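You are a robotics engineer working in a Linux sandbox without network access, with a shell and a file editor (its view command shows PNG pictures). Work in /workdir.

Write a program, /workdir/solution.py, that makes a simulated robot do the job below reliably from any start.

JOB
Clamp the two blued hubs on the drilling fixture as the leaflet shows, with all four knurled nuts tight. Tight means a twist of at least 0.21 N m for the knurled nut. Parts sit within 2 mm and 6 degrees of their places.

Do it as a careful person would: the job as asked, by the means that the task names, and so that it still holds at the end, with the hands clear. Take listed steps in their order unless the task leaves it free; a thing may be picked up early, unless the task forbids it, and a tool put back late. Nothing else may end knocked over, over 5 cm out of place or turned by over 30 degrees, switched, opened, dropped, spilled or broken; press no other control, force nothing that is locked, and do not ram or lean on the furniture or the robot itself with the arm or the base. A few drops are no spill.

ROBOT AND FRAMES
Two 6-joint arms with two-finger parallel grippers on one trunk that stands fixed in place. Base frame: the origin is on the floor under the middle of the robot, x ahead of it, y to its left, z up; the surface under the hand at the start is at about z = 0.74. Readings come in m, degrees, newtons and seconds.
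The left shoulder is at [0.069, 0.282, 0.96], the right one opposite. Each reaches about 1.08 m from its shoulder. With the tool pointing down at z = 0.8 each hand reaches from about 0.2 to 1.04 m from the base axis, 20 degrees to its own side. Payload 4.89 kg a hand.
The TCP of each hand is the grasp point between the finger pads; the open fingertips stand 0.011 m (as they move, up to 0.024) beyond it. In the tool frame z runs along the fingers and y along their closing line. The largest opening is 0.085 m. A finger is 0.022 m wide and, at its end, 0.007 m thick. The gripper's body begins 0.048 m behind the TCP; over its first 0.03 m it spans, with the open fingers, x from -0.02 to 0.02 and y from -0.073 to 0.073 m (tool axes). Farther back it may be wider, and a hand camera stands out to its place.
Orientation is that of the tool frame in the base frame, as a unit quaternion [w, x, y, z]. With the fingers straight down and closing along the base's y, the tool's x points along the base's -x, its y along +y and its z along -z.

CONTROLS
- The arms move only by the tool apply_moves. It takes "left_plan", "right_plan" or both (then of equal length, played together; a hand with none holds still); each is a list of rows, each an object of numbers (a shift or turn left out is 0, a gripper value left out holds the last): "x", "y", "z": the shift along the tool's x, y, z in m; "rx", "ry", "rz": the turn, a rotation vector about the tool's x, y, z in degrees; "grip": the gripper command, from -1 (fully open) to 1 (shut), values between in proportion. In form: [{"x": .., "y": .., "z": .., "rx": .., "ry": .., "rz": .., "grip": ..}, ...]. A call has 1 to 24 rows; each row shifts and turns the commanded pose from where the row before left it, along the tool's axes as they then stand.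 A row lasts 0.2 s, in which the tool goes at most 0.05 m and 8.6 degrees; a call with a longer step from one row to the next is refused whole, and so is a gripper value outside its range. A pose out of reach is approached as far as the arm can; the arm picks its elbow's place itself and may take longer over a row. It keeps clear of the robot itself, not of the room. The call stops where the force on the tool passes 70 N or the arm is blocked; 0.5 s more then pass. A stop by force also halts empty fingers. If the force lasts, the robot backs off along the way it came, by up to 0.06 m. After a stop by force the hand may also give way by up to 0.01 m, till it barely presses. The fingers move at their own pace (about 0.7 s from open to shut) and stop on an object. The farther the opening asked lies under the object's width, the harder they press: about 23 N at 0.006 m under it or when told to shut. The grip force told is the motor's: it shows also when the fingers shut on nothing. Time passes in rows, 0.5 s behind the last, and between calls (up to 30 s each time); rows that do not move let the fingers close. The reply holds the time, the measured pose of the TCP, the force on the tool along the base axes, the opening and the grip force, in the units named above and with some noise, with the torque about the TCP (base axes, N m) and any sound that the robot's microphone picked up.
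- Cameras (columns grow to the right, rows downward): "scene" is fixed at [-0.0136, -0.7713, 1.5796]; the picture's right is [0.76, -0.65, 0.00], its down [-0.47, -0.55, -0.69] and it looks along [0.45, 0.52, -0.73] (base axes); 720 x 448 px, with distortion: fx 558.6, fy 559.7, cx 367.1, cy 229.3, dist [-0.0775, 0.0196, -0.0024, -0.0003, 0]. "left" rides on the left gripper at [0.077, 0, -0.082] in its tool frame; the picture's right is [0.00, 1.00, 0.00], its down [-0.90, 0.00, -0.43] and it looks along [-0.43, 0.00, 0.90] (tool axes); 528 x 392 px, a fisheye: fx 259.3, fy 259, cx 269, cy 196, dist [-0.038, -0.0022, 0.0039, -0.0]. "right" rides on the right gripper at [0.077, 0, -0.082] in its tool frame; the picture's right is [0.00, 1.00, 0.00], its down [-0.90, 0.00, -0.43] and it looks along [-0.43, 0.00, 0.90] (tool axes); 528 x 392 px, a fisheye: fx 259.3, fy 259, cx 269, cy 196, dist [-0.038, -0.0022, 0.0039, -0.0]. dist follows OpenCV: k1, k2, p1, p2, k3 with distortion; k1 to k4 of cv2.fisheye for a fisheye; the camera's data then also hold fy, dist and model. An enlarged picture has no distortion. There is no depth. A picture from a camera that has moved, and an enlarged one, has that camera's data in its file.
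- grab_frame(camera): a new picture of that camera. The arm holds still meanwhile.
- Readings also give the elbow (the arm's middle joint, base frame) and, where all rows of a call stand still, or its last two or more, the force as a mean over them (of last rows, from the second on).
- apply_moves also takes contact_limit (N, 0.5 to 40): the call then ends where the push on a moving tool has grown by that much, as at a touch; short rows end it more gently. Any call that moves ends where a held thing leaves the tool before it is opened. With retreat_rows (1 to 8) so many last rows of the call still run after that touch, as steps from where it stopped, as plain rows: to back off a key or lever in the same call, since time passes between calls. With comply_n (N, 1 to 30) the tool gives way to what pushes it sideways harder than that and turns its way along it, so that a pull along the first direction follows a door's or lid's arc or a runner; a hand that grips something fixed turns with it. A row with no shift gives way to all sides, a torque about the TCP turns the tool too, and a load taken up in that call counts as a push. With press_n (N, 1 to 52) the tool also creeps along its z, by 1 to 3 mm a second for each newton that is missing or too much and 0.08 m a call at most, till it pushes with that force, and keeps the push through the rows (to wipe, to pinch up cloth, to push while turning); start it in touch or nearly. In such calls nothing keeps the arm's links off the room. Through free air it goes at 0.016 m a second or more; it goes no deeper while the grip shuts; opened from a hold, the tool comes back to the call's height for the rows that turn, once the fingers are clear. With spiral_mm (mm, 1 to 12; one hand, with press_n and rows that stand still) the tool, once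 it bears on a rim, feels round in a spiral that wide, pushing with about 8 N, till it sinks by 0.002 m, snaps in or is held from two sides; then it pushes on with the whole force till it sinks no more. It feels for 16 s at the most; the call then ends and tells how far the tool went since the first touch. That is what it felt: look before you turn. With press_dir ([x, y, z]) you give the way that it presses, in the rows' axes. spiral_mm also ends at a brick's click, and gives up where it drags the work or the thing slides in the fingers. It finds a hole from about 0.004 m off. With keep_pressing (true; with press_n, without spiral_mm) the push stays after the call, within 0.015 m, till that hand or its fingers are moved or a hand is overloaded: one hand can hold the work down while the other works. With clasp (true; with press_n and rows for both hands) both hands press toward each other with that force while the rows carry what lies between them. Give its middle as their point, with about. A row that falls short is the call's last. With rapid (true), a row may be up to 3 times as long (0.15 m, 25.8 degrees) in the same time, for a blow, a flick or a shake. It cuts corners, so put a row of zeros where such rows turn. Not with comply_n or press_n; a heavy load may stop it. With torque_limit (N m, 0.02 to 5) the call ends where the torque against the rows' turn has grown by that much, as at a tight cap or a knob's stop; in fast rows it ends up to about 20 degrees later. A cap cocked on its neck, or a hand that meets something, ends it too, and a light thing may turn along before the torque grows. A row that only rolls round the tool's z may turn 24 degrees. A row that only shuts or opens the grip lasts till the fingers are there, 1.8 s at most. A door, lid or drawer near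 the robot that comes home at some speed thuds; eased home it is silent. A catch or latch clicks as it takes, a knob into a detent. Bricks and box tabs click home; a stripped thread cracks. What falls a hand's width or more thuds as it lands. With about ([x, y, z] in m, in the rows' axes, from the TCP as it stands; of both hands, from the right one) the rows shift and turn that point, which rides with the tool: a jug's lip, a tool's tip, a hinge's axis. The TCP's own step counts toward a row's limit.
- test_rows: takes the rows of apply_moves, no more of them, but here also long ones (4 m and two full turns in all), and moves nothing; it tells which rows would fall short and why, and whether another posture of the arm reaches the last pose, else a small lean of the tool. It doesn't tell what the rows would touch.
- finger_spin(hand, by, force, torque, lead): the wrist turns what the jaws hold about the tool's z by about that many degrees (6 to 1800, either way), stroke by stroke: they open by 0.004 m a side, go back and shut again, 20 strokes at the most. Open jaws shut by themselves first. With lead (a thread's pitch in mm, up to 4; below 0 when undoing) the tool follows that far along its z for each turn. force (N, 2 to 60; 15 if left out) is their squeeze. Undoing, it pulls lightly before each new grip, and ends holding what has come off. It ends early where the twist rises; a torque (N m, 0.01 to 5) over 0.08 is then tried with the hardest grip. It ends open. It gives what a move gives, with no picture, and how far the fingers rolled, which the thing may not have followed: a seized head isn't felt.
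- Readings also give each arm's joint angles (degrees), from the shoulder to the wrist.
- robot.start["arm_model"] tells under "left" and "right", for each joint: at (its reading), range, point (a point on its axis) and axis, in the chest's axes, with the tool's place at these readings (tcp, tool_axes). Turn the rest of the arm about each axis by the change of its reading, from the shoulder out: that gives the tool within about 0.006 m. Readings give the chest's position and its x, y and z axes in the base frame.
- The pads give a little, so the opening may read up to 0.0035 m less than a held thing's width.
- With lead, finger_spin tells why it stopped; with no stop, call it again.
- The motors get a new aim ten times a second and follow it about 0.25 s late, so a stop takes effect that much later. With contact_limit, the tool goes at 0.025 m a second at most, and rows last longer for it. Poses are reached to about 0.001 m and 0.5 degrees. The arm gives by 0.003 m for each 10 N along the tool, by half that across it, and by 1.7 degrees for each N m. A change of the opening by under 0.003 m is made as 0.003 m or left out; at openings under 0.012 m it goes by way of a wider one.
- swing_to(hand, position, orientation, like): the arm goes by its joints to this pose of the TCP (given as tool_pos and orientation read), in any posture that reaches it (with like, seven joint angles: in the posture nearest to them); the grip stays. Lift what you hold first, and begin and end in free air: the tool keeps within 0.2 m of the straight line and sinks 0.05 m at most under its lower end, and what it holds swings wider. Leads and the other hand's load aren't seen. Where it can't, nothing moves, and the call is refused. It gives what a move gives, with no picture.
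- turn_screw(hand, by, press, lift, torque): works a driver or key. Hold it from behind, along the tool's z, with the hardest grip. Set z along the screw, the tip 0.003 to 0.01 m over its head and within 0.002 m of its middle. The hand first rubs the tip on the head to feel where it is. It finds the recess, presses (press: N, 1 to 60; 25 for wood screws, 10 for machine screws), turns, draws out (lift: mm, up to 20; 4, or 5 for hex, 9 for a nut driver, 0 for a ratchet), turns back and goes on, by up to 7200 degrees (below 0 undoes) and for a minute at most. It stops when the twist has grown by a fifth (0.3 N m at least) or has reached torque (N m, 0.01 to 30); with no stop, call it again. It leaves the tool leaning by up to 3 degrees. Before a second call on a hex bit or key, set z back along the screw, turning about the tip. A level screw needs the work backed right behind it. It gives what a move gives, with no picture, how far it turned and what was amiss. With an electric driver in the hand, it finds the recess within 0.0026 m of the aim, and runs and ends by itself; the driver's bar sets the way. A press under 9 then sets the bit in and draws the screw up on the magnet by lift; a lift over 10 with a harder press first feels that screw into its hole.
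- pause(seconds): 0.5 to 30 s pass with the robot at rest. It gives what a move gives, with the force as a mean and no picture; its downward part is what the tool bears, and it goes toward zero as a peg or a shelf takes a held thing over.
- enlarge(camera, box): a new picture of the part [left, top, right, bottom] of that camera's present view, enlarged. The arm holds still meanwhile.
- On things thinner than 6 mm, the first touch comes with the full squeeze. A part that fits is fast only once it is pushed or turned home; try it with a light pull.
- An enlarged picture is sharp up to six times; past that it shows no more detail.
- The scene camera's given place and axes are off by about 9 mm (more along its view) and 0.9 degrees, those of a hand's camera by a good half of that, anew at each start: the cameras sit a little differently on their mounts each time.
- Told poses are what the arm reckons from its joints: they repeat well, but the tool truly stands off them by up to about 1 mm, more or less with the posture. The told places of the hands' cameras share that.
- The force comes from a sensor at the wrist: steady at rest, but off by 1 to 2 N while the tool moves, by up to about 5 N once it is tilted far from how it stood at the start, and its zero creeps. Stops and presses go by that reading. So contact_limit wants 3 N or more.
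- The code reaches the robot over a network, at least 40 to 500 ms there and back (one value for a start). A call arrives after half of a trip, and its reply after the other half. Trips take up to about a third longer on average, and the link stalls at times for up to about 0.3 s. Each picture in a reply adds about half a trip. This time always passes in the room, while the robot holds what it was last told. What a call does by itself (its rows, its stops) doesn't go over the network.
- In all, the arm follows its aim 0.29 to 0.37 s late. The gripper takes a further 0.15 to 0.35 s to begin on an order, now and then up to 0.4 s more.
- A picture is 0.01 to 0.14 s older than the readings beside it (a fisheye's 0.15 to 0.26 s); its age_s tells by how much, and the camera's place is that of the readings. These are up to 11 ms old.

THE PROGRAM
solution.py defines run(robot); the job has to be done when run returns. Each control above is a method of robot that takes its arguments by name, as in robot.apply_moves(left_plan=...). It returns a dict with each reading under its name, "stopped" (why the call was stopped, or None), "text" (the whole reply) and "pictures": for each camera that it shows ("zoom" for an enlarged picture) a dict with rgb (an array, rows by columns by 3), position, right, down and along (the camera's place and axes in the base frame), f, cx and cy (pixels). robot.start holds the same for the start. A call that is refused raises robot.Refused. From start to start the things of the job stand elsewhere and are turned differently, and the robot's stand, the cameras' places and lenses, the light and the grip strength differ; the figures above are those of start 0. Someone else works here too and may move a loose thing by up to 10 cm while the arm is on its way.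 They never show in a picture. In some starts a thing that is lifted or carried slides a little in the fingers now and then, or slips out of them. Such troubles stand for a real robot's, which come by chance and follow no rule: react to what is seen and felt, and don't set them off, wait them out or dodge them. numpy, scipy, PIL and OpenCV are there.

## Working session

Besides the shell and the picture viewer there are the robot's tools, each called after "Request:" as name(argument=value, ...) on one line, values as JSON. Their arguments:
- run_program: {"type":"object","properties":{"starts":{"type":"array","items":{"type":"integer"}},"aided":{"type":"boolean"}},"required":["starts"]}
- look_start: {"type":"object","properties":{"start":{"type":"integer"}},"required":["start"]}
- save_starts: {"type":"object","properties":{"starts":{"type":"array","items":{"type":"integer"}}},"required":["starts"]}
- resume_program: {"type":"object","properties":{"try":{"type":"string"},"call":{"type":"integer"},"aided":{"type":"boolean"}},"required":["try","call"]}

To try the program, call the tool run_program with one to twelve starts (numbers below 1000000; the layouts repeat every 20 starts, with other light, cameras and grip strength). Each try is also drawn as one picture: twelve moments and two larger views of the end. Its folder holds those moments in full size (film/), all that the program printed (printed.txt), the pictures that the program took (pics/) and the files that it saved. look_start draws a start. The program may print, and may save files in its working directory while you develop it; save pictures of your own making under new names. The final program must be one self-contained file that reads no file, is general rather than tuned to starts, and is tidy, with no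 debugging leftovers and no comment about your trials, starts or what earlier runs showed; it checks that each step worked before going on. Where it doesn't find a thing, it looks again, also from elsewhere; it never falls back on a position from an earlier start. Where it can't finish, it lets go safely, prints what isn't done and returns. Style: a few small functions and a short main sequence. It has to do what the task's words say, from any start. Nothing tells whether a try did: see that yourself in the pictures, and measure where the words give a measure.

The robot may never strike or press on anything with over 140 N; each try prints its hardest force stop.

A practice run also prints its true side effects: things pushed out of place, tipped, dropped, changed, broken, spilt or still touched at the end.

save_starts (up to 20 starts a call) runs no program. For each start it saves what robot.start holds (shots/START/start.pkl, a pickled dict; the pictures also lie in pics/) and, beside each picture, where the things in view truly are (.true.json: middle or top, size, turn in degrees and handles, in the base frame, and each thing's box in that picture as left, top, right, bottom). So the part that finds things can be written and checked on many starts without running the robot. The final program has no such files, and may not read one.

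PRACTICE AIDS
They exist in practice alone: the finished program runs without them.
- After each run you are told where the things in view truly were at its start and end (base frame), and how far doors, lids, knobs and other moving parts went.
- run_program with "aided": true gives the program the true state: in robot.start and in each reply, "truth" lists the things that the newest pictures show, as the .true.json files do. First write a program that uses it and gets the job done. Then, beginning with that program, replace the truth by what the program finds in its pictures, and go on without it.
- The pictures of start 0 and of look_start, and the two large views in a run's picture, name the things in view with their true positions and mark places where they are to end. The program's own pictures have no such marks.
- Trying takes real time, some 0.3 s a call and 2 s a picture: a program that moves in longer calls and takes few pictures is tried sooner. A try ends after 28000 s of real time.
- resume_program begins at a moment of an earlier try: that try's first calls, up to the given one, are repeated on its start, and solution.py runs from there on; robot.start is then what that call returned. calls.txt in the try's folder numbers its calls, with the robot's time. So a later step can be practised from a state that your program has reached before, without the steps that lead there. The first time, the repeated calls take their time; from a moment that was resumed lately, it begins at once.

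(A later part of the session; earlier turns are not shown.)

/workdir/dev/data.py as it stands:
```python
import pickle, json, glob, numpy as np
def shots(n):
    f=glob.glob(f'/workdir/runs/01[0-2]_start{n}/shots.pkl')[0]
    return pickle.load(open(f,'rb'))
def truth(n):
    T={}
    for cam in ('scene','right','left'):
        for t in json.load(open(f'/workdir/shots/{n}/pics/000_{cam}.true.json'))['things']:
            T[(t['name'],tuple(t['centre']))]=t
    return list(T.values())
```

```bash
cd /workdir; cat src/60_job.py
```

```text
# ---------------------------------------------------------------- the job

class Job:
    def __init__(self, robot):
        self.robot = robot
        self.arms = [Arm(robot, "right"), Arm(robot, "left")]
        self.arms[0].other, self.arms[1].other = self.arms[::-1]
        self.bench = Bench()
        self.twists = []    # what each nut has borne

    @property
    def plate(self):
        return self.bench.furniture[PLATE].pose

    def use(self, arm):
        arm.other.park()
        return arm

    def view_from(self, arm, spot, height, yaw, lean, target, radius):
        """Look at the target from over the spot, or from as near to there as the arm gets."""
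        self.use(arm)
        with suppress(Trouble):
            arm.travel(arm.overhead(spot, height, yaw, lean))
        return arm.look(target, radius)

    # ------------------------------------------------------------ getting to know the bench

    def find_plate(self, arm):
        for x, y in ((0.52, -0.05), (0.7, -0.05), (0.55, -0.3), (0.55, 0.2), (0.4, 0)):
            view = self.view_from(arm, (x, y), 0.48, 0, 10, [x + 0.08, y, BENCH], 0.4)
            for score, pose in scan(view, PLATE.looks[0], most=1):
                if score > 0.4:
                    self.bench.furniture[PLATE] = Part(PLATE, pose)
                    return
        raise Trouble("the fixture was not found")

    def calibrate(self, arm):
        """Find the hand camera's true mounting from views of the plate; returns the plate's pose."""
        look = PLATE.looks[0]
        middle = carry(self.plate, [0, 0, 25 * MM])
        ahead = np.degrees(np.arctan2(*(middle - arm.base)[1::-1]))

        def view_of(point, yaw, offset, height, radius):
            return self.view_from(arm, point + offset, height, ahead + yaw, 0, point, radius)

        def fit_to(views, start, reaches):
            def plate(numbers):
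                return start @ frame(*numbers[:2], yaw=numbers[2])

            numbers = fit(views, look.edges, lambda n, view: view.pose @ inv(view.pose @ nudge(n[3:])) @ plate(n),
                          [0.02, 0.02, 5, 0.01, 0.01, 0.01, 0.02, 0.02, 0.02], reaches)
            arm.mount = arm.mount @ nudge(numbers[3:])
            for view in views:
                view.pose = view.told @ arm.mount
            return plate(numbers)

        far = [view_of(middle, yaw, shift * frame(yaw=ahead)[:3, 0], 0.33, 0.19)
               for yaw, shift in ((-100, 0.02), (0, -0.09), (100, 0.02))]
        rough = [pose[:3, 3] for view in far for _, pose in scan(view, look, most=1) if gap(pose, self.plate) < 0.06]
        plate = frame(*np.mean(rough or [self.plate[:3, 3]], 0), heading(self.plate))
        plate = fit_to(far, plate, (40, 30, 15, 8, 4, 2))
        rough_plate = plate
        near = [view_of(carry(plate, [x * MM, y * MM, 25 * MM]), yaw, -0.077 * frame(yaw=ahead + yaw)[:3, 0], 0.21, 0.1)
                for x, y, yaw in ((40, 65, 135), (-40, 65, 45), (-40, -65, -45), (40, -65, -135))]
        plate = fit_to(far + near, plate, (4, 2, 1, 0.5))
        log("calibrated", plate[:2, 3] / MM, heading(plate), heading(rough_plate), arm.mount[:3, 3] / MM, np.array([100 * view.agreement(look.edges, plate) for view in far + near]))
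        if min(view.agreement(look.edges, plate) for view in far + near) < 0.45:
            raise Trouble(f"the {arm.name} camera could not be calibrated")
        return plate

    def find_leaflet(self, arm):
        target = carry(self.plate, [0.24, 0, 0])
        for x, y, lean in ((-0.05, 0, -10), (-0.1, -0.12, -15), (0.05, 0, 25), (0, 0.12, 0)):
            view = self.view_from(arm, carry(self.plate, [x, y, 0]), 0.46, 0, lean, target, 0.36)
            if self.bench.find_furniture(LEAFLET, [view]):
                for each in self.arms:
                    each.fence = self.bench.furniture[LEAFLET].pose
                return
        log("no leaflet")

    def survey(self, arm, offsets, height=0.38):
        """Look down on these places, given from the plate's middle and for the arm's side."""
        spots = [carry(self.plate, [x, y * arm.side, 0]) for x, y in offsets]
        views = [self.view_from(arm, spot - (0.02, 0, 0), height, 0, 8, spot, 0.55 * height) for spot in spots]
        self.bench.find_furniture(BLOCK, views)
        for view in views:
            self.bench.update(view)

    def explore(self):
        first, second = self.arms
        offsets = ((-0.1, 0.18), (-0.1, 0.45), (0.16, 0.45), (0.16, 0.2))
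        self.find_plate(first)
        self.find_leaflet(first)
        self.bench.furniture[PLATE].pose = self.calibrate(first)
        self.survey(first, offsets)
        second.bias = self.plate @ inv(self.calibrate(second))
        second.aim = second.pose
        self.survey(second, offsets)
        log("explored", *[sum(part.kind is kind for part in self.bench.loose) for kind in LOOSE])

    def lookout(self, point):
        """The arm that is best placed to look at a point, with its fingers out of the way."""
        arm = min(self.arms, key=lambda arm: abs(point[1] - arm.base[1]) - 0.2 * (arm.aim[2, 3] < BENCH + 0.33))
        self.use(arm).set_opening(0.085)
        return arm

    def close_views(self, point):
        """Three looks at a point from different sides."""
        arm = self.lookout(point)
        ahead = np.degrees(np.arctan2(*(point - arm.base)[1::-1]))
        return [self.view_from(arm, point - 0.085 * frame(yaw=yaw)[:3, 0], 0.28, yaw, 0, point, 0.12)
                for yaw in (ahead - 110, ahead, ahead + 110)]

    def look_around(self, point, kind):
        """Take in the bench round a point; returns the places there where a fallen part of this kind may lie."""
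        view = self.view_from(self.lookout(point), point - (0.02, 0, 0), 0.38, 0, 8, point, 0.19)
        self.bench.find_furniture(BLOCK, [view])
        self.bench.update(view)
        log("  around", *[(part.kind.name, (part.middle * 1000).round().tolist(), round(float(part.quality), 2)) for part in self.bench.loose if norm(part.middle - point) < 0.15])
        return self.bench.suspects(view, kind)

    def track_down(self, kind, hints, spots, failed=()):
        """Look closely at the hinted parts and then at these spots, until it is plain where and how a part lies."""
        self.bench.loose = [part for part in self.bench.loose if part not in hints]
        for spot in [hint.middle for hint in hints] + spots:
            found = self.bench.hunt(self.close_views(spot), kind, spot)
            if found:
                hints = [replace(found, failed=list(failed))]
                break
        self.bench.loose += hints

    def search(self, kind):
        """Go over the whole bench, more closely than at first, until a part of this kind turns up."""
        for y, x in product((0, -0.24, -0.48, 0.24, 0.48), (-0.16, 0.02, 0.2)):
            suspects = self.look_around(carry(self.plate, [x, y, 0]), kind)
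            self.track_down(kind, self.bench.at_hand(kind)[:1], suspects)
            if self.bench.at_hand(kind):
                return
        raise Trouble(f"no {kind.name} was found that the fingers can take")

    # ------------------------------------------------------------ moving one part

    def approach(self, plan):
        """Go down over the part in two steps, checking each time that it still lies there."""
        arm, part, grip = self.use(plan.arm), plan.part, plan.grip
        planned, top = part.pose, max(carry(part.pose, part.look.edges[:, 0])[:, 2])
        tip = carry(plan.start @ grip.tool, [0, 0, fingertip(grip.width)])[2]
        for height in (max(BENCH + 0.105, top + 0.03), top + 0.012):
            hover = raised(plan.start @ grip.tool, height - tip)
            if height > top + 0.02:
                arm.travel(hover)
                arm.set_opening(grip.width + PLAY)
                self.bench.update(arm.look(part.middle, 0.1))
            else:
                arm.move(hover, 0.02)
                seen = locate(arm.look(part.middle, 0.05), part.kind, part.look, part.pose, self.bench.others(part))
                log("look", (seen.pose - planned)[:2, 3] / MM, (seen.pose - part.pose)[:2, 3] / MM, wrap(heading(seen.pose) - heading(part.pose)), seen.quality)
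                if seen.quality > 0.4 and gap(seen.pose, part.pose) < 3 * MM:
                    part.pose = seen.pose
                elif len(part.failed) < 2:
                    raise Trouble(f"the {part.kind.name} is not where it was")
            if part not in self.bench.loose or gap(part.pose, planned) > 6 * MM:
                raise Trouble(f"the {part.kind.name} has moved")
            plan.start, planned = part.pose @ inv(planned) @ plan.start, part.pose
            if crowding(self.bench.others(part), grip, raised(plan.start @ grip.tool, 0.3 * MM)) == np.inf:
                raise Trouble(f"there is no room round the {part.kind.name}")

    def take(self, plan):
        """Close the jaws on the part; returns its pose in the tool frame."""
        arm, grip = plan.arm, plan.grip
        tool = plan.start @ grip.tool
        stopped = arm.move(tool, 0.005, contact_limit=8)
        if norm((arm.pose - tool)[:3, 3]) > 2.5 * MM:
            raise Trouble(f"the fingers did not get round the {plan.part.kind.name}")
        if grip.sink:
            arm.move(raised(tool, -grip.sink), MM, contact_limit=4)
        arm.set_opening(grip.width - 9 * MM)
        log("take", stopped, (inv(plan.start @ grip.tool) @ arm.pose)[:3, 3] / MM, arm.opening / MM, arm.read("force"))
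        self.check_grip(arm, plan.part.kind, plan.grip)
        self.bench.loose.remove(plan.part)
        plan.taken = True
        held = inv(arm.pose) @ plan.start
        held[1, 3] = inv(grip.tool)[1, 3]
        return held

    def check_grip(self, arm, kind, grip):
        if not -4.5 * MM < arm.opening - grip.width < 3 * MM:
            raise Trouble(f"the {kind.name} is not in the fingers")

    def inspect(self, plan, held):
        """Measure where the part sits in the fingers now."""
        arm, edges = plan.arm, plan.part.kind.looks[0].edges
        self.check_grip(arm, plan.part.kind, plan.grip)
        pivot = frame(*carry(held, edges[:, 0].mean(0)))
        view = arm.look(carry(arm.pose, pivot[:3, 3]), 0.03 + plan.part.kind.radius / 2)

        def shifted(n):
            return pivot @ frame(n[0], n[1], n[2], n[4], n[3]) @ inv(pivot) @ held

        def attempt(slack, reaches):
            n = fit([view], edges, lambda n, _: arm.pose @ shifted(n), slack, reaches)
            log("  fit", n / [MM, MM, MM, 1, 1], view.agreement(edges, arm.pose @ shifted(n)))
            return view.agreement(edges, arm.pose @ shifted(n)), shifted(n)

        twist = 1 if plan.part.kind is STRAP else 1e-6
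        quality, pose = attempt([2 * MM, MM, 1e-7, 1e-6, twist], (2, 1, 0.5, 0.3))
        for reaches in ((2, 1, 0.5, 0.3), (8, 5, 3, 2, 1, 0.5, 0.3)):
            other = attempt([3 * MM, MM, 3 * MM, 5, twist], reaches)
            if other[0] > quality + 0.1:
                quality, pose = other
        return pose

    def lower(self, plan, held, entry):
        """Feel the part down into its place; returns whether it got there."""
        arm, goal = plan.arm, raised(plan.goal @ inv(held), plan.grip.sink)
        arm.move(raised(goal, entry + 4 * MM), 0.015)
        off = (arm.pose - goal)[:2, 3] / MM
        if entry and plan.part.kind is RING:
            # A held ring tips and jams; let go in the pocket's mouth, it slides home.
            return not arm.move(raised(goal, entry - 1.5 * MM), 2 * MM, contact_limit=8)
        stopped = arm.move(raised(goal, -3 * MM), 2 * MM, contact_limit=8)
        log("lower", off, bool(stopped), (arm.pose - goal)[:3, 3] / MM, arm.read("force"))
        self.check_grip(arm, plan.part.kind, plan.grip)
        if entry and (arm.pose - goal)[2, 3] > 2 * MM:
            arm.follow([arm.aim] * 2, press_n=12, spiral_mm=4, press_dir=[float(c) for c in -arm.aim[2, :3]])
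            log("spiral", {k: v for k, v in arm.reading.items() if not k.startswith(("left", "right", "chest", "text"))}, (arm.pose - goal)[:3, 3] / MM)
            self.check_grip(arm, plan.part.kind, plan.grip)
        return (arm.pose - goal)[2, 3] < 4 * MM or not entry

    def seat(self, plan, held, entry):
        """Carry the held part to its goal and set it down there."""
        plan.arm.go_along(carrying_way(plan.arm, self.bench, plan, held))
        above = plan.arm.aim
        for _ in range(3):
            held = self.inspect(plan, held) if entry else held
            if self.lower(plan, held, entry):
                return
            plan.arm.move(above, 0.015)
        raise Trouble(f"the {plan.part.kind.name} would not go into its place")

    def transfer(self, plan, entry):
        """Move a part from where it lies to its goal; one that cannot be seated there is put back."""
        arm = plan.arm
        self.approach(plan)
        held = self.take(plan)
        try:
            self.seat(plan, held, entry)
        except Trouble as trouble:
            arm.note(self.robot.pause(seconds=1.5))
            log("  at", arm.pose[:3, 3] / MM, arm.opening / MM, arm.read("grip_force"), "from", plan.start[:3, 3] / MM, trouble)
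            if arm.is_holding:
                self.seat(replace(plan, goal=plan.start), held, 0.0)
                self.bench.loose.append(plan.part)
            raise
        arm.set_opening(plan.grip.width + PLAY)
        arm.rise()
        if not self.bench.shows(arm.look(plan.place.middle, 0.055), plan.place):
            raise Trouble(f"the {plan.part.kind.name} does not sit in its place")

    def recover(self, plan, known):
        """After a mishap, back off and look where the part has got to; returns whether that is its place."""
        arm, part, bench = plan.arm, plan.part, self.bench
        part.failed.append(plan.grip)
        arm.let_go(plan.grip.width + PLAY)
        arm.rise()
        point = at_height(arm.pose, BENCH)[:3, 3]
        if plan.taken and gap(arm.pose, plan.goal) < 0.1:
            if sum(bench.shows(view, plan.place) for view in self.close_views(plan.place.middle)) > 1:
                return True
        suspects = self.look_around(point, part.kind)
        hints = [other for other in bench.lying(part.kind) if other is part or other not in known]
        if plan.taken or not hints or len(part.failed) > 1:
            spots = [point, *suspects, at_height(plan.start, BENCH)[:3, 3], *(point + circle(140, 0, count=5))]
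            self.track_down(part.kind, hints, spots, part.failed)
        return False

    # ------------------------------------------------------------ the nuts

    @contextmanager
    def straddle(self, nut):
        """Put the open jaws of the handier arm round a nut, with the wrist wound back, and take them off after."""
        tool = at_height(nut.pose, NUT_HOME) @ NUT.grips[0].tool
        tools = {arm: tool @ frame(yaw=WOUND_BACK - arm.posture(tool)[1]) for arm in self.arms}
        arm = min(tools, key=lambda arm: strain(arm, tools[arm]) + arm.posture(tool)[0] - (gap(arm.aim, tool) < 0.2))
        self.use(arm).travel(at_height(tools[arm], arm.TRAVEL_HEIGHT))
        arm.act([NUT_FREE], arm.aim)
        try:
            if arm.move(tools[arm], 0.015):
                raise Trouble("the fingers met something at a nut")
            yield arm
        finally:
            arm.act([NUT_FREE])
            arm.rise()

    def run_down(self, nut):
        """Spin a nut down its stud by long strokes of the wrist, until it bites."""
        with self.straddle(nut) as arm:
            for stroke in range(9):
                bites = arm.roll(-2 * WOUND_BACK, [NUT_SHUT, {"z": 1.5 * MM}], torque_limit=0.2)
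                self.check_grip(arm, NUT, NUT.grips[0])
                if bites:
                    break
                arm.roll(2 * WOUND_BACK, [NUT_FREE, {"z": -1.5 * MM}])
            log("rundown", stroke, arm.posture(arm.aim)[1], bites and bites[:90])
        nut.pose = at_height(nut.pose, NUT_HOME)

    def pull_tight(self, nut):
        """Keep a nut under twist while it beds in; returns the twists that the wrist felt, if the nut is home."""
        with self.straddle(nut) as arm:
            zero = np.mean([arm.twist_after(0) for _ in range(4)])
            arm.act([NUT_SHUT] + [{"rz": 8}] * 15, torque_limit=0.4)
            twists = [arm.twist_after(0) - zero]
            for _ in range(45):
                twists.append(arm.twist_after(2 * ramp(twists[-1], 0.32, 0.22)) - zero)
            log("pull", np.array(twists) * 100, arm.read("grip_force"), arm.posture(arm.pose)[1])
        home = Part(NUT, at_height(nut.pose, NUT_HOME))
        return twists if self.bench.shows(arm.look(home.middle, 0.055), home) else []

    def tighten(self, nut):
        """Returns the twist that the nut bore in three readings; a weak grip slips on the knurl and takes more goes."""
        twists = [0.0] * 3
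        for _ in range(5):
            with suppress(Trouble):
                twists = sorted(twists + self.pull_tight(nut))
                if twists[-3] >= TIGHT + 0.03:
                    break
                self.run_down(nut)
        return twists[-3]

    # ------------------------------------------------------------ one step of the leaflet

    def next_plan(self, kind, places):
        """The next move for a part of this kind; one that lies on the fixture goes first."""
        for _ in range(3):
            if not self.bench.at_hand(kind):
                self.search(kind)
            parts = self.bench.at_hand(kind)
            parts = [part for part in parts if self.bench.furniture[PLATE].distance(part.middle) < 0.02][:1] or parts
            plan = choose(self.arms, self.bench, parts, places) or choose_detour(self.arms, self.bench, parts, places)
            if plan:
                return plan
            log("TROUBLE no plan", *[part.middle / MM for part in parts])
            self.track_down(kind, parts[:1], [], parts[0].failed)
            self.look_around(parts[0].middle, kind)
        raise Trouble(f"there is no way to take a {kind.name}")

    def install(self, kind, places):
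        for _ in range(len(places) + 14):
            plan = self.next_plan(kind, places)
            known = self.bench.lying(kind)
            final = plan.place in places
            log("plan", kind.name, plan.arm.name, plan.part.pose[:2, 3], plan.cost, plan.grip.width * 1000, plan.grip.lean, plan.grip.along, plan.goal[:2, 3], final or kind.looks.index(plan.place.look))
            try:
                self.transfer(plan, kind.entry * MM * final)
                if final and kind is NUT:
                    self.run_down(plan.place)
            except (Trouble, self.robot.Refused) as trouble:
                log("TROUBLE", trouble)
                if not self.recover(plan, known):
                    continue
            (self.bench.seated if final else self.bench.loose).append(plan.place)
            if final:
                places.remove(plan.place)
            if not places:
                return self.bench.finish(kind)
        raise Trouble(f"{len(places)} of the {kind.name}s could not be put in place")

    def places(self, kind, x, height):
        """A step's places on the plate: this far to either side of each pocket, and facing it."""
        return [Part(kind, self.plate @ frame(along * MM, y * MM, height * MM, 180 * (along > 0)))
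                for y in POCKETS for along in sorted({-x, x})]

    def report(self):
        counts = {f"{kind.name}(s) to put in place": (4 if x else 2) - len(self.bench.placed(kind))
                  for kind, x, _ in STEPS}
        counts["nut(s) to tighten"] = 4 - sum(twist >= TIGHT for twist in self.twists)
        undone = ", ".join(f"{count} {words}" for words, count in counts.items() if count)
        print(f"Not done: {undone}." if undone else "Both hubs are clamped.")
        print("Twist on the nuts in N m:", ", ".join(f"{twist:.3f}" for twist in self.twists) or "none")

    def withdraw(self):
        for arm in self.arms:
            with suppress(Trouble, self.robot.Refused):
                arm.let_go(max(arm.opening, min(arm.opening + PLAY * arm.is_holding, 0.085)))
                arm.park()


NUT_HOME = BENCH + 73.2 * MM    # where a nut bites
TIGHT = 0.21                    # N m
WOUND_BACK = -160               # the wrist's roll at the beginning of a stroke
NUT_SHUT, NUT_FREE = jaws(21 * MM), jaws(30 * MM + PLAY)
# The leaflet's steps: the part, its distance from a pocket's middle and its height over the bench, in millimetres.
STEPS = ((RING, 0, 13), (HUB, 0, 19), (POST, 87, 14), (STRAP, 58, 56), (WASHER, 58, 68), (NUT, 58, 80.5))


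def run(robot):
    job = Job(robot)
    try:
        job.explore()
        for kind, x, height in STEPS:
            job.install(kind, job.places(kind, x, height))
        for nut in job.bench.placed(NUT):
            job.twists.append(job.tighten(nut))
    except Exception as trouble:    # whatever stops the job, the hands still let go and get clear
        print(f"Stopped: {trouble}.")
    job.withdraw()
    job.report()
```

```bash
cd /workdir; cat dev/lib.py; cat > /tmp/mont.py <<'E'
import sys, json
from PIL import Image, ImageDraw
import glob
run=sys.argv[1]; a=int(sys.argv[2]); b=int(sys.argv[3])
fs=[f for f in sorted(glob.glob(f'{run}/pics/*.png')) if a<=int(f.split('/')[-1][:3])<=b]
n=len(fs); cols=int(sys.argv[4]) if len(sys.argv)>4 else 4
s=1280//cols
im=Image.new('RGB',(cols*s,((n+cols-1)//cols)*s))
for i,f in enumerate(fs):
    p=Image.open(f).convert('RGB'); p.thumbnail((s,s)); ImageDraw.Draw(p).text((3,3),f.split('/')[-1],fill='yellow')
    im.paste(p,((i%cols)*s,(i//cols)*s))
im.save('/tmp/m.png')
E
python3 /tmp/mont.py runs/044_start148 480 567 5
```

```text
import glob, sys, time
sys.path.insert(0,'/workdir/dev')
from data import *
from PIL import Image
exec(''.join(open(f).read() for f in sorted(glob.glob('/workdir/src/*.py'))))
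np.set_printoptions(precision=3,suppress=True,linewidth=200)
def mk(s,mount=np.eye(4)): return View(s,s['tool'],s.get("opening",0.085),mount,s.get("bias",np.eye(4)))
def montage(ims,ncol,out='/tmp/m.png',size=None):
    ims=[Image.fromarray(np.clip(np.nan_to_num(i),0,255).astype(np.uint8)) for i in ims]
    if size: ims=[i.resize((size,size),Image.LANCZOS) for i in ims]
    w=max(i.width for i in ims); h=max(i.height for i in ims)
    M=Image.new('RGB',(w*ncol,h*((len(ims)+ncol-1)//ncol)))
    for k,i in enumerate(ims): M.paste(i,((k%ncol)*w,(k//ncol)*h))
    M.save(out)
def draw(v,edges,pose,img=None,col=(255,0,0)):
    img=v.rgb.copy() if img is None else img
    for p in v.project(edges,pose)[1]: cv2.circle(img,(int(round(p[0])),int(round(p[1]))),1,col,-1)
    return img
def ortho(v,c,z,half,res):
    t=np.arange(-half,half,res); X,Y=np.meshgrid(c[0]-t,c[1]-t,indexing='ij')
    p=v.pixels(np.dstack([X,Y,np.full_like(X,z)])).astype(np.float32)
    return cv2.remap(v.rgb,p[...,0],p[...,1],cv2.INTER_LINEAR)
CAL=pickle.load(open('/workdir/dev/cal.pkl','rb'))
def views(n): return [(s,mk(s,CAL[n,s['hand']][1])) for s in shots(n)]
def load(run):
    out=[]
    for s in pickle.load(open(glob.glob(f'/workdir/runs/{run}*/shots.pkl')[0],'rb')): out.append((s,mk(s,s['mount'])))
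    return out
def load(run):
    return [(s,mk(s,s['mount'])) for s in pickle.load(open(glob.glob(f'/workdir/runs/{run}*/shots.pkl')[0],'rb'))]
class Fake:
    def __init__(s,n=0): s.start=pickle.load(open(f'/workdir/shots/{n}/start.pkl','rb'))
def log(*a): pass
def bench_of(run):
    S=load(run); B=Bench(); l=[x for x in open(glob.glob(f'/workdir/runs/{run}*/log.txt')[0]) if 'calibrated' in x][0].replace('[',' ').replace(']',' ').split()
    B.furniture[PLATE]=Part(PLATE,frame(float(l[3])*MM,float(l[4])*MM,BENCH,float(l[5])))
    B.find_furniture(BLOCK,[v for s,v in S[1:24]])
    return S,B
def crop(v,c,r,img=None):
    img=v.rgb if img is None else img
    p=v.pixels(np.array(c)); r=int(r*v.focal/norm(c-v.pose[:3,3])); x,y=int(p[0])+200,int(p[1])+200
    return np.pad(img,((200,200),(200,200),(0,0)))[max(0,y-r):y+r,max(0,x-r):x+r] if 0<x<img.shape[1]+400 and 0<y<img.shape[0]+400 else np.zeros((9,9,3))
```

View /tmp/m.png

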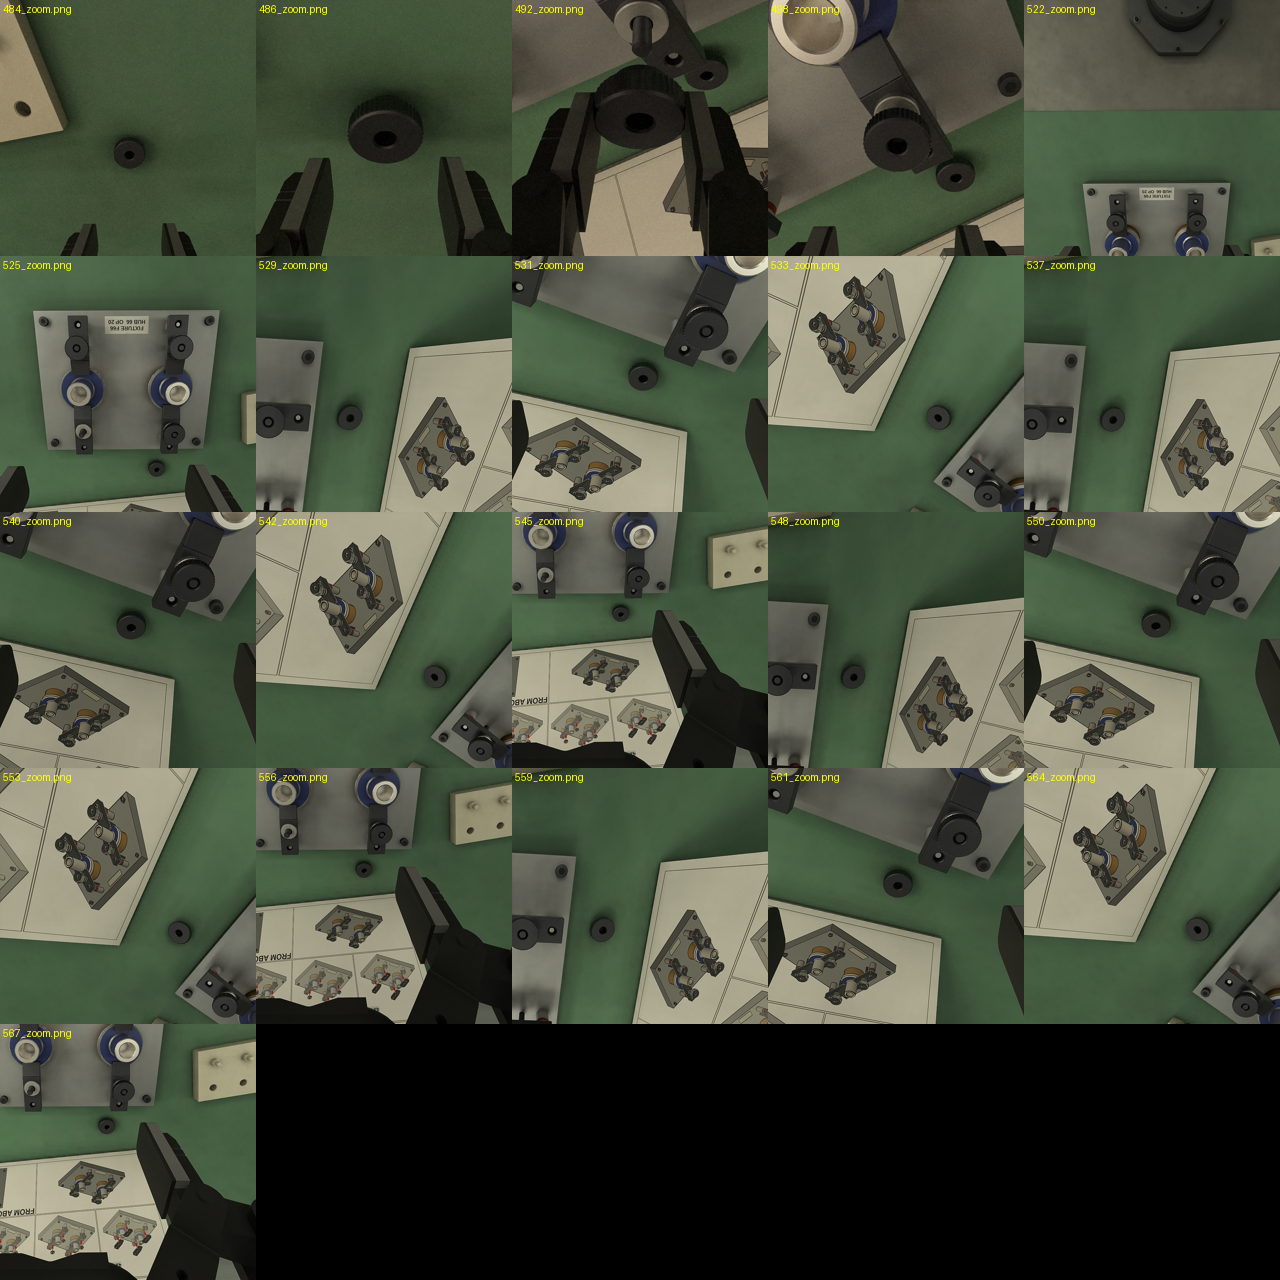

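```bash
cd /workdir; cat src/50_plan.py src/55_way.py; cat src/20_arm.py
```

```text
# ---------------------------------------------------------------- choosing a grasp

PLAY = 10 * MM      # how much wider than a part the jaws stand round it


@dataclass(eq=False)
class Plan:
    """One arm takes one part in one grip and puts it down."""
    cost: float
    arm: Arm
    part: Part
    grip: Grip
    start: np.ndarray    # the part's pose where it lies, turned as the grip needs it
    goal: np.ndarray     # the same where it is put
    place: Part          # what stands there afterwards
    taken: bool = False  # whether the jaws got hold of the part


def stances(part):
    """The poses that look the same as the part's: a round part may be turned any way about its axis."""
    return [part.pose @ frame(yaw=yaw) for yaw in range(0, 360, 360 if part.kind is STRAP else 15)]


def strain(arm, tool):
    """How awkward a tool pose is for the arm; infinite where it is out of reach."""
    stretch, roll = arm.posture(tool)
    lifted = arm.posture(raised(tool, max(0.0, arm.TRAVEL_HEIGHT - tool[2, 3])))[0]
    shoulder = norm(carry(tool, [0, 0, -0.242])[:2] - arm.other.base[:2])
    if max(stretch, lifted) > 0.805 or stretch < 0.16 or shoulder < 0.28 or abs(roll) > 170:
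        return np.inf
    return 12 * (ramp(lifted, 0.76, 0.805) + ramp(stretch, 0.33, 0.16) + ramp(shoulder, 0.36, 0.28)) + (roll / 120) ** 2


def crowding(things, grip, tool):
    """How tight the room round the hand is; infinite where it would touch something."""
    points = carry(tool, np.vstack([hand_points(grip.width), hand_points(min(grip.width + PLAY, 0.085))]))
    room = distance([thing for thing in things if thing.kind not in LOOSE or gap(thing.pose, tool) < 0.3], points).min()
    return np.inf if room < 1.5 * MM or points[:, 2].min() < BENCH + 0.8 * MM else 10 * ramp(room, 9 * MM, 0) ** 2


def holds(arms, things, part, grip, margin=0.0):
    """For each arm that can hold the part so among these things: the cost, and the part's stance."""
    best = {}
    for stance in stances(part):
        tool = stance @ grip.tool
        strains = {arm: strain(arm, tool) + 30 * abs(tool[2, 1]) for arm in arms if tool[2, 2] < -0.45}
        hopeful = [arm for arm in strains if strains[arm] < best.get(arm, [np.inf])[0]]
        crowd = crowding(things, grip, raised(tool, margin)) if hopeful else np.inf
        best.update({arm: (strains[arm] + crowd, stance) for arm in hopeful
                     if strains[arm] + crowd < best.get(arm, [np.inf])[0]})
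    return best


def choose(arms, bench, parts, places):
    """The cheapest plan that takes one of the parts to one of the places, or None."""
    plans, tested = [], set()
    grips = sorted(parts[0].kind.grips, key=lambda grip: grip.cost)
    for grip, next_cost in zip(grips, [grip.cost for grip in grips[1:]] + [np.inf]):
        picks = [(part, arm, *hold)
                 for part in parts for arm, hold in holds(arms, bench.others(part), part, grip).items()]
        for place in places if picks else ():
            goals = holds(arms, bench.staying(parts), place, grip, 2 * MM)
            for part, arm, cost, start in picks:
                if arm in goals:
                    cost += grip.cost + goals[arm][0] + 3 * len(part.failed) + 5 * part.failed.count(grip) ** 2
                    cost += 2 * gap(arm.aim, start) + 4 * gap(start, place.pose) + 5 * abs(start[1, 3] - arm.base[1])
                    plans.append(Plan(cost, arm, part, grip, start, goals[arm][1], place))
        for plan in sorted(plans, key=lambda plan: plan.cost)[:20]:
            if plan.cost < next_cost + 3 and plan not in tested:
                tested.add(plan)
                if plan.arm.can_reach(plan.start @ plan.grip.tool, plan.goal @ plan.grip.tool):
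                    return plan
    return None


def choose_detour(arms, bench, parts, places):
    """A plan that lays a part on a free spot, as the first of the fewest moves that bring it to a place, or None."""
    kind = parts[0].kind
    stops = [Part(kind, frame(*spot, yaw) @ look.rest, look)
             for spot in bench.free_spots() for look in kind.looks for yaw in look.yaws[::10]]
    things = bench.staying(parts)
    handles = {stop: {(arm, grip) for grip in kind.grips
                      for arm, (cost, _) in holds(arms, things, stop, grip, 2 * MM).items()
                      if cost < 6 or stop in places}
               for stop in stops + places}
    plan = None
    while places and not plan:
        onward = set().union(*map(handles.pop, places))
        places = [stop for stop in handles if handles[stop] & onward]
        for look in kind.looks:
            plan = plan or choose(arms, bench, parts, [place for place in places if place.look is look])
    return plan
# ---------------------------------------------------------------- choosing a way to carry a part

def bends(arm, poses):
    """The level path itself, and versions of it that swing out sideways where the arm may go."""
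    shares = np.linspace(0, np.pi, len(poses))
    sideways = np.cross([0, 0, 1], poses[-1][:3, 3] - poses[0][:3, 3])
    yield poses
    for bow, wave in product((-0.3, -0.2, -0.1, 0.1, 0.2, 0.3), (-0.1, 0, 0.1)):
        shifts = bow * np.sin(shares) + wave * np.sin(2 * shares)
        bent = [frame(*sideways * shift) @ pose for shift, pose in zip(shifts, poses)]
        in_front = max(map(arm.behind, bent)) <= max(map(arm.behind, poses))
        if in_front and all(strain(arm, pose) < np.inf for pose in bent):
            yield bent


def exposure(bench, poses, held):
    """The length of a path, with stretches counting more where the part hangs over other things."""
    below = np.array([np.r_[(pose @ held)[:2, 3], BENCH + 2 * MM] for pose in poses])
    weights = 1 + 6 * ramp(distance(bench.others(), below), 0.06, 0.02)
    return norm(np.diff(below, axis=0), axis=1) @ weights[1:]


def skim(bench, poses, load):
    """The level path, lowered until the load's points just pass over everything."""
    points = np.array([carry(pose, load) for pose in poses])
    lifts = BENCH + 32 * MM - points[..., 2].min(1)
    close = np.ones(len(poses), bool)
    while close.any():
        close[close] = distance(bench.others(), points[close] + lifts[close, None, None] * [0, 0, 1]).min(1) < 15 * MM
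        lifts[close] += 5 * MM
    apart = abs(np.arange(len(poses)) - np.arange(len(poses))[:, None])
    return list(map(raised, poses, (lifts - 0.02 * np.maximum(apart - 1, 0)).max(1)))


def carrying_way(arm, bench, plan, held):
    """Poses that take a held part slowly to over its goal, low and over bare mat as far as may be."""
    start, end = (at_height(pose, arm.TRAVEL_HEIGHT) for pose in (arm.aim, plan.goal @ inv(held)))
    level = [start] + arm.route(start, end, step=0.02)
    shape = plan.part.kind.looks[0].edges[::3, 0]
    load = np.vstack([hand_points(plan.grip.width)[::2], carry(held, shape), carry(held, shape * [1, 1, 0])])
    low = skim(bench, min(bends(arm, level), key=lambda poses: exposure(bench, poses, held)), load)
    corners = low if arm.can_follow(low[::len(low) // 20 + 1]) else level
    return [pose for a, b in zip([arm.aim] + corners, corners) for pose in arm.between(a, b, step=0.025, turn=8.3)]


# ---------------------------------------------------------------- arms

def jaws(width):
    """The row that sets the jaws to this opening."""
    return {"grip": float(np.clip(1 - 2 * width / 0.085, -1, 1))}


class Arm:
    """One arm with its gripper and its hand camera."""

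    TRAVEL_HEIGHT = BENCH + 0.17

    def __init__(self, robot, name):
        self.robot, self.name, self.reading = robot, name, robot.start
        self.side = 1 if name == "left" else -1
        self.base = np.add(robot.start["arm_model"][name]["point"][0], robot.start["chest position"])
        self.mount = np.eye(4)    # true camera pose within the told one
        self.bias = np.eye(4)     # brings this arm's told poses in line with the other's
        self.aim = self.pose
        self.lens = robot.start["pictures"][name]
        self.camera = inv(self.pose) @ camera_pose(self.lens)
        self.fence = None         # pose of the leaflet; the hand crosses only in front of it
        self.other = None

    def read(self, key):
        return np.array(self.reading[f"{self.name}_{key}"])

    @property
    def pose(self):
        pose = frame(*self.read("tool_pos"))
        pose[:3, :3] = Rotation.from_quat(np.roll(self.read("orientation"), -1)).as_matrix()
        return self.bias @ pose

    def posture(self, pose):
        """Distance from shoulder to wrist, and the wrist's roll, with the tool at this pose."""
        wrist = pose[:3, 3] - 0.242 * pose[:3, 2] - self.base
        swing = np.arctan2(wrist[1], wrist[0]) + self.side * np.arcsin(0.134 / max(norm(wrist[:2]), 0.135))
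        across = np.array([-np.sin(swing), np.cos(swing), 0])
        ahead = unit(np.cross(pose[:3, 2], across))
        stretch = norm(wrist - 0.1 * ahead + self.side * 0.134 * across)
        return stretch, np.degrees(np.arctan2(ahead @ pose[:3, 1], -ahead @ pose[:3, 0]))

    def between(self, start, end, step=0.04, turn=8.0):
        """Poses from start to end, turning the way that the wrist allows and skirting the arm's base."""
        spin = wrap(heading(end) - heading(start))
        rolled = self.posture(start)[1] - self.posture(end)[1]
        spin += 360 * np.round((rolled - spin) / 360)
        lean = Rotation.from_matrix((inv(frame(yaw=spin) @ start) @ end)[:3, :3]).as_rotvec()
        shift = end[:3, 3] - start[:3, 3]
        radii = [min(norm(pose[:2, 3] - self.base[:2]), 0.4) for pose in (start, end)]

        def at(share):
            pose = frame(yaw=spin * share) @ start @ nudge(np.r_[0, 0, 0, lean * share])
            pose[:3, 3] = start[:3, 3] + shift * share
            out = pose[:2, 3] - self.base[:2]
            pose[:2, 3] += unit(out) * max(0.0, np.interp(share, (0, 1), radii) - norm(out))
            return pose

        length = 30 * norm(np.diff([at(share)[:3, 3] for share in np.linspace(0, 1, 31)], axis=0), axis=1).max()
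        count = int(max(length / step, (abs(spin) + np.degrees(norm(lean))) / turn)) + 1
        return [at(share) for share in np.arange(1, count + 1) / count]

    def behind(self, pose):
        """How far the pose lies behind the leaflet's front edge."""
        return 0.0 if self.fence is None else max(0.0, carry(inv(self.fence), pose[:3, 3])[0])

    def aloft(self, pose, height):
        """The poses that lead from this one up to the given height and out in front of the leaflet."""
        poses = [pose, raised(pose, max(0.0, height - pose[2, 3]))]
        if self.behind(pose) > 0 and poses[1][2, 3] < BENCH + 0.3:
            poses.append(frame(*-self.behind(pose) * self.fence[:3, 0]) @ poses[1])
        return poses

    def route(self, start, target, **pace):
        """Poses that lead up, across and down to the target."""
        height = max(self.TRAVEL_HEIGHT, min(start[2, 3], target[2, 3]))
        corners = self.aloft(start, height) + self.aloft(target, height)[::-1]
        return [pose for a, b in zip(corners, corners[1:]) if not np.allclose(a, b, atol=1e-5)
                for pose in self.between(a, b, **pace)]

    def rows(self, poses):
        steps = [inv(a) @ b for a, b in zip([self.aim] + poses, poses)]
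        numbers = [np.r_[s[:3, 3], Rotation.from_matrix(s[:3, :3]).as_rotvec(degrees=True)] for s in steps]
        return [dict(zip(("x", "y", "z", "rx", "ry", "rz"), map(float, row))) for row in numbers]

    def can_follow(self, poses):
        self.other.park()
        return "fall short" not in self.robot.test_rows(**{f"{self.name}_plan": self.rows(poses[:24])})["text"]

    def can_reach(self, *targets):
        return self.can_follow([pose for start, target in zip((self.aim,) + targets, targets)
                                for pose in self.route(start, target, step=0.3, turn=60)])

    def note(self, reading, aim=None):
        """Keep a reply, and draw the remembered aim toward the measured pose."""
        self.reading = reading
        pose = self.pose
        off = inv(pose) @ (pose if aim is None else aim)
        turn = Rotation.from_matrix(off[:3, :3]).as_rotvec()
        on_track = norm(off[:3, 3]) < 1.2 * MM and norm(turn) < np.radians(0.7)
        self.aim = pose @ nudge(np.r_[off[:3, 3], turn] * (0.6 if on_track else 0.0))
        return reading["stopped"]

    def follow(self, poses, **options):
        """Run through the poses; returns why the arm stopped early, or None."""
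        loaded = self.is_holding
        while poses:
            batch, poses = poses[:24], poses[24:]
            reading = self.robot.apply_moves(**{f"{self.name}_plan": self.rows(batch)}, **options)
            if self.note(reading, None if reading["stopped"] else batch[-1]):
                return reading["stopped"]
            if loaded and not self.is_holding:
                return "the part left the fingers"
            if norm(self.aim[:3, 3] - batch[-1][:3, 3]) > 8 * MM and "press_n" not in options:
                return "out of reach"
        return None

    def move(self, target, step=0.04, **options):
        return self.follow(self.between(self.aim, target, step) + [target], **options)

    def go_along(self, poses):
        stopped = self.follow(poses + poses[-1:])
        if stopped or norm(self.pose[:3, 3] - poses[-1][:3, 3]) > 5 * MM:
            raise Trouble(f"the {self.name} arm did not get to its place ({stopped or 'out of reach'})")

    def travel(self, target):
        self.go_along(self.route(self.aim, target) or [target])

    def rise(self):
        return self.move(self.aloft(self.aim, self.TRAVEL_HEIGHT)[1])

    @property
    def opening(self):
        return float(self.read("grip_width"))

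    @property
    def is_holding(self):
        return self.read("grip_force") > 8

    def act(self, rows, aim=None, **options):
        return self.note(self.robot.apply_moves(**{f"{self.name}_plan": rows}, **options), aim)

    def set_opening(self, width):
        self.act([jaws(width)], self.aim)

    def let_go(self, width):
        """Open the jaws; what they hold is first lowered until it rests on something."""
        if self.is_holding:
            self.move(at_height(self.aim, BENCH + 0.02), 5 * MM, contact_limit=8)
        self.set_opening(width)

    def roll(self, angle, first, **options):
        """Run the first rows, then roll the wrist as fast as it goes."""
        count = int(abs(angle) / 23.5) + 1
        return self.act(first + [{"rz": angle / count}] * count, **options)

    def twist_after(self, angle):
        """Roll the wrist a little; returns the torque about the vertical as it comes to rest."""
        self.act([{"rz": float(angle)}])
        return self.read("moment")[2]

    def park(self):
        rest = frame(0.36, 0.66 * self.side, BENCH + 0.38, 45 * self.side) @ FINGERS_DOWN
        if gap(self.aim, rest) > 0.02:
            self.travel(rest)

    def overhead(self, spot, height, yaw, lean=0.0):
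        """A reachable tool pose that has the camera as nearly as may be at this height over the spot."""
        pose = frame(yaw=yaw, tilt=lean) @ FINGERS_DOWN
        pose[:3, 3] = np.r_[spot[:2], BENCH + height] - carry(pose, self.camera[:3, 3])
        while not 0.25 < self.posture(pose)[0] < 0.795:
            outward = unit(pose[:2, 3] - self.base[:2])
            pose[:2, 3] += outward * (0.01 if self.posture(pose)[0] < 0.5 else -0.01)
        return pose

    def look(self, point, radius):
        """An enlarged picture of the ball round this point."""
        local = carry(inv(self.pose @ self.camera @ self.mount), point)
        angle = np.arctan2(norm(local[:2]), local[2])
        middle = np.array([self.lens["cx"], self.lens["cy"]]) + self.lens["f"] * angle * unit(local[:2])
        size = np.array(self.lens["rgb"].shape[1::-1])
        half = np.clip(self.lens["f"] * np.arctan(radius / norm(local)), size[0] / 12, size[1] / 2)
        middle = np.clip(middle, half, size - half)
        box = [int(edge) for edge in np.r_[middle - half, middle + half]]
        picture = self.robot.enlarge(camera=self.name, box=box)["pictures"]["zoom"]
        return View(picture, self.pose, self.opening, self.mount, self.bias)
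```

```bash
cd /workdir; python3 /tmp/mont.py runs/044_start148 0 62 5; cat runs/044_start148/pics/529_zoom.json
```

```text
{"position": [0.8527, 0.0045, 1.0198], "right": [0.9983, 0.0585, 0.0002], "down": [0.0526, -0.8985, 0.4359], "along": [0.0258, -0.435, -0.9], "f": 447.3, "cx": 45.0, "cy": 448.1, "age_s": 0.216}
```

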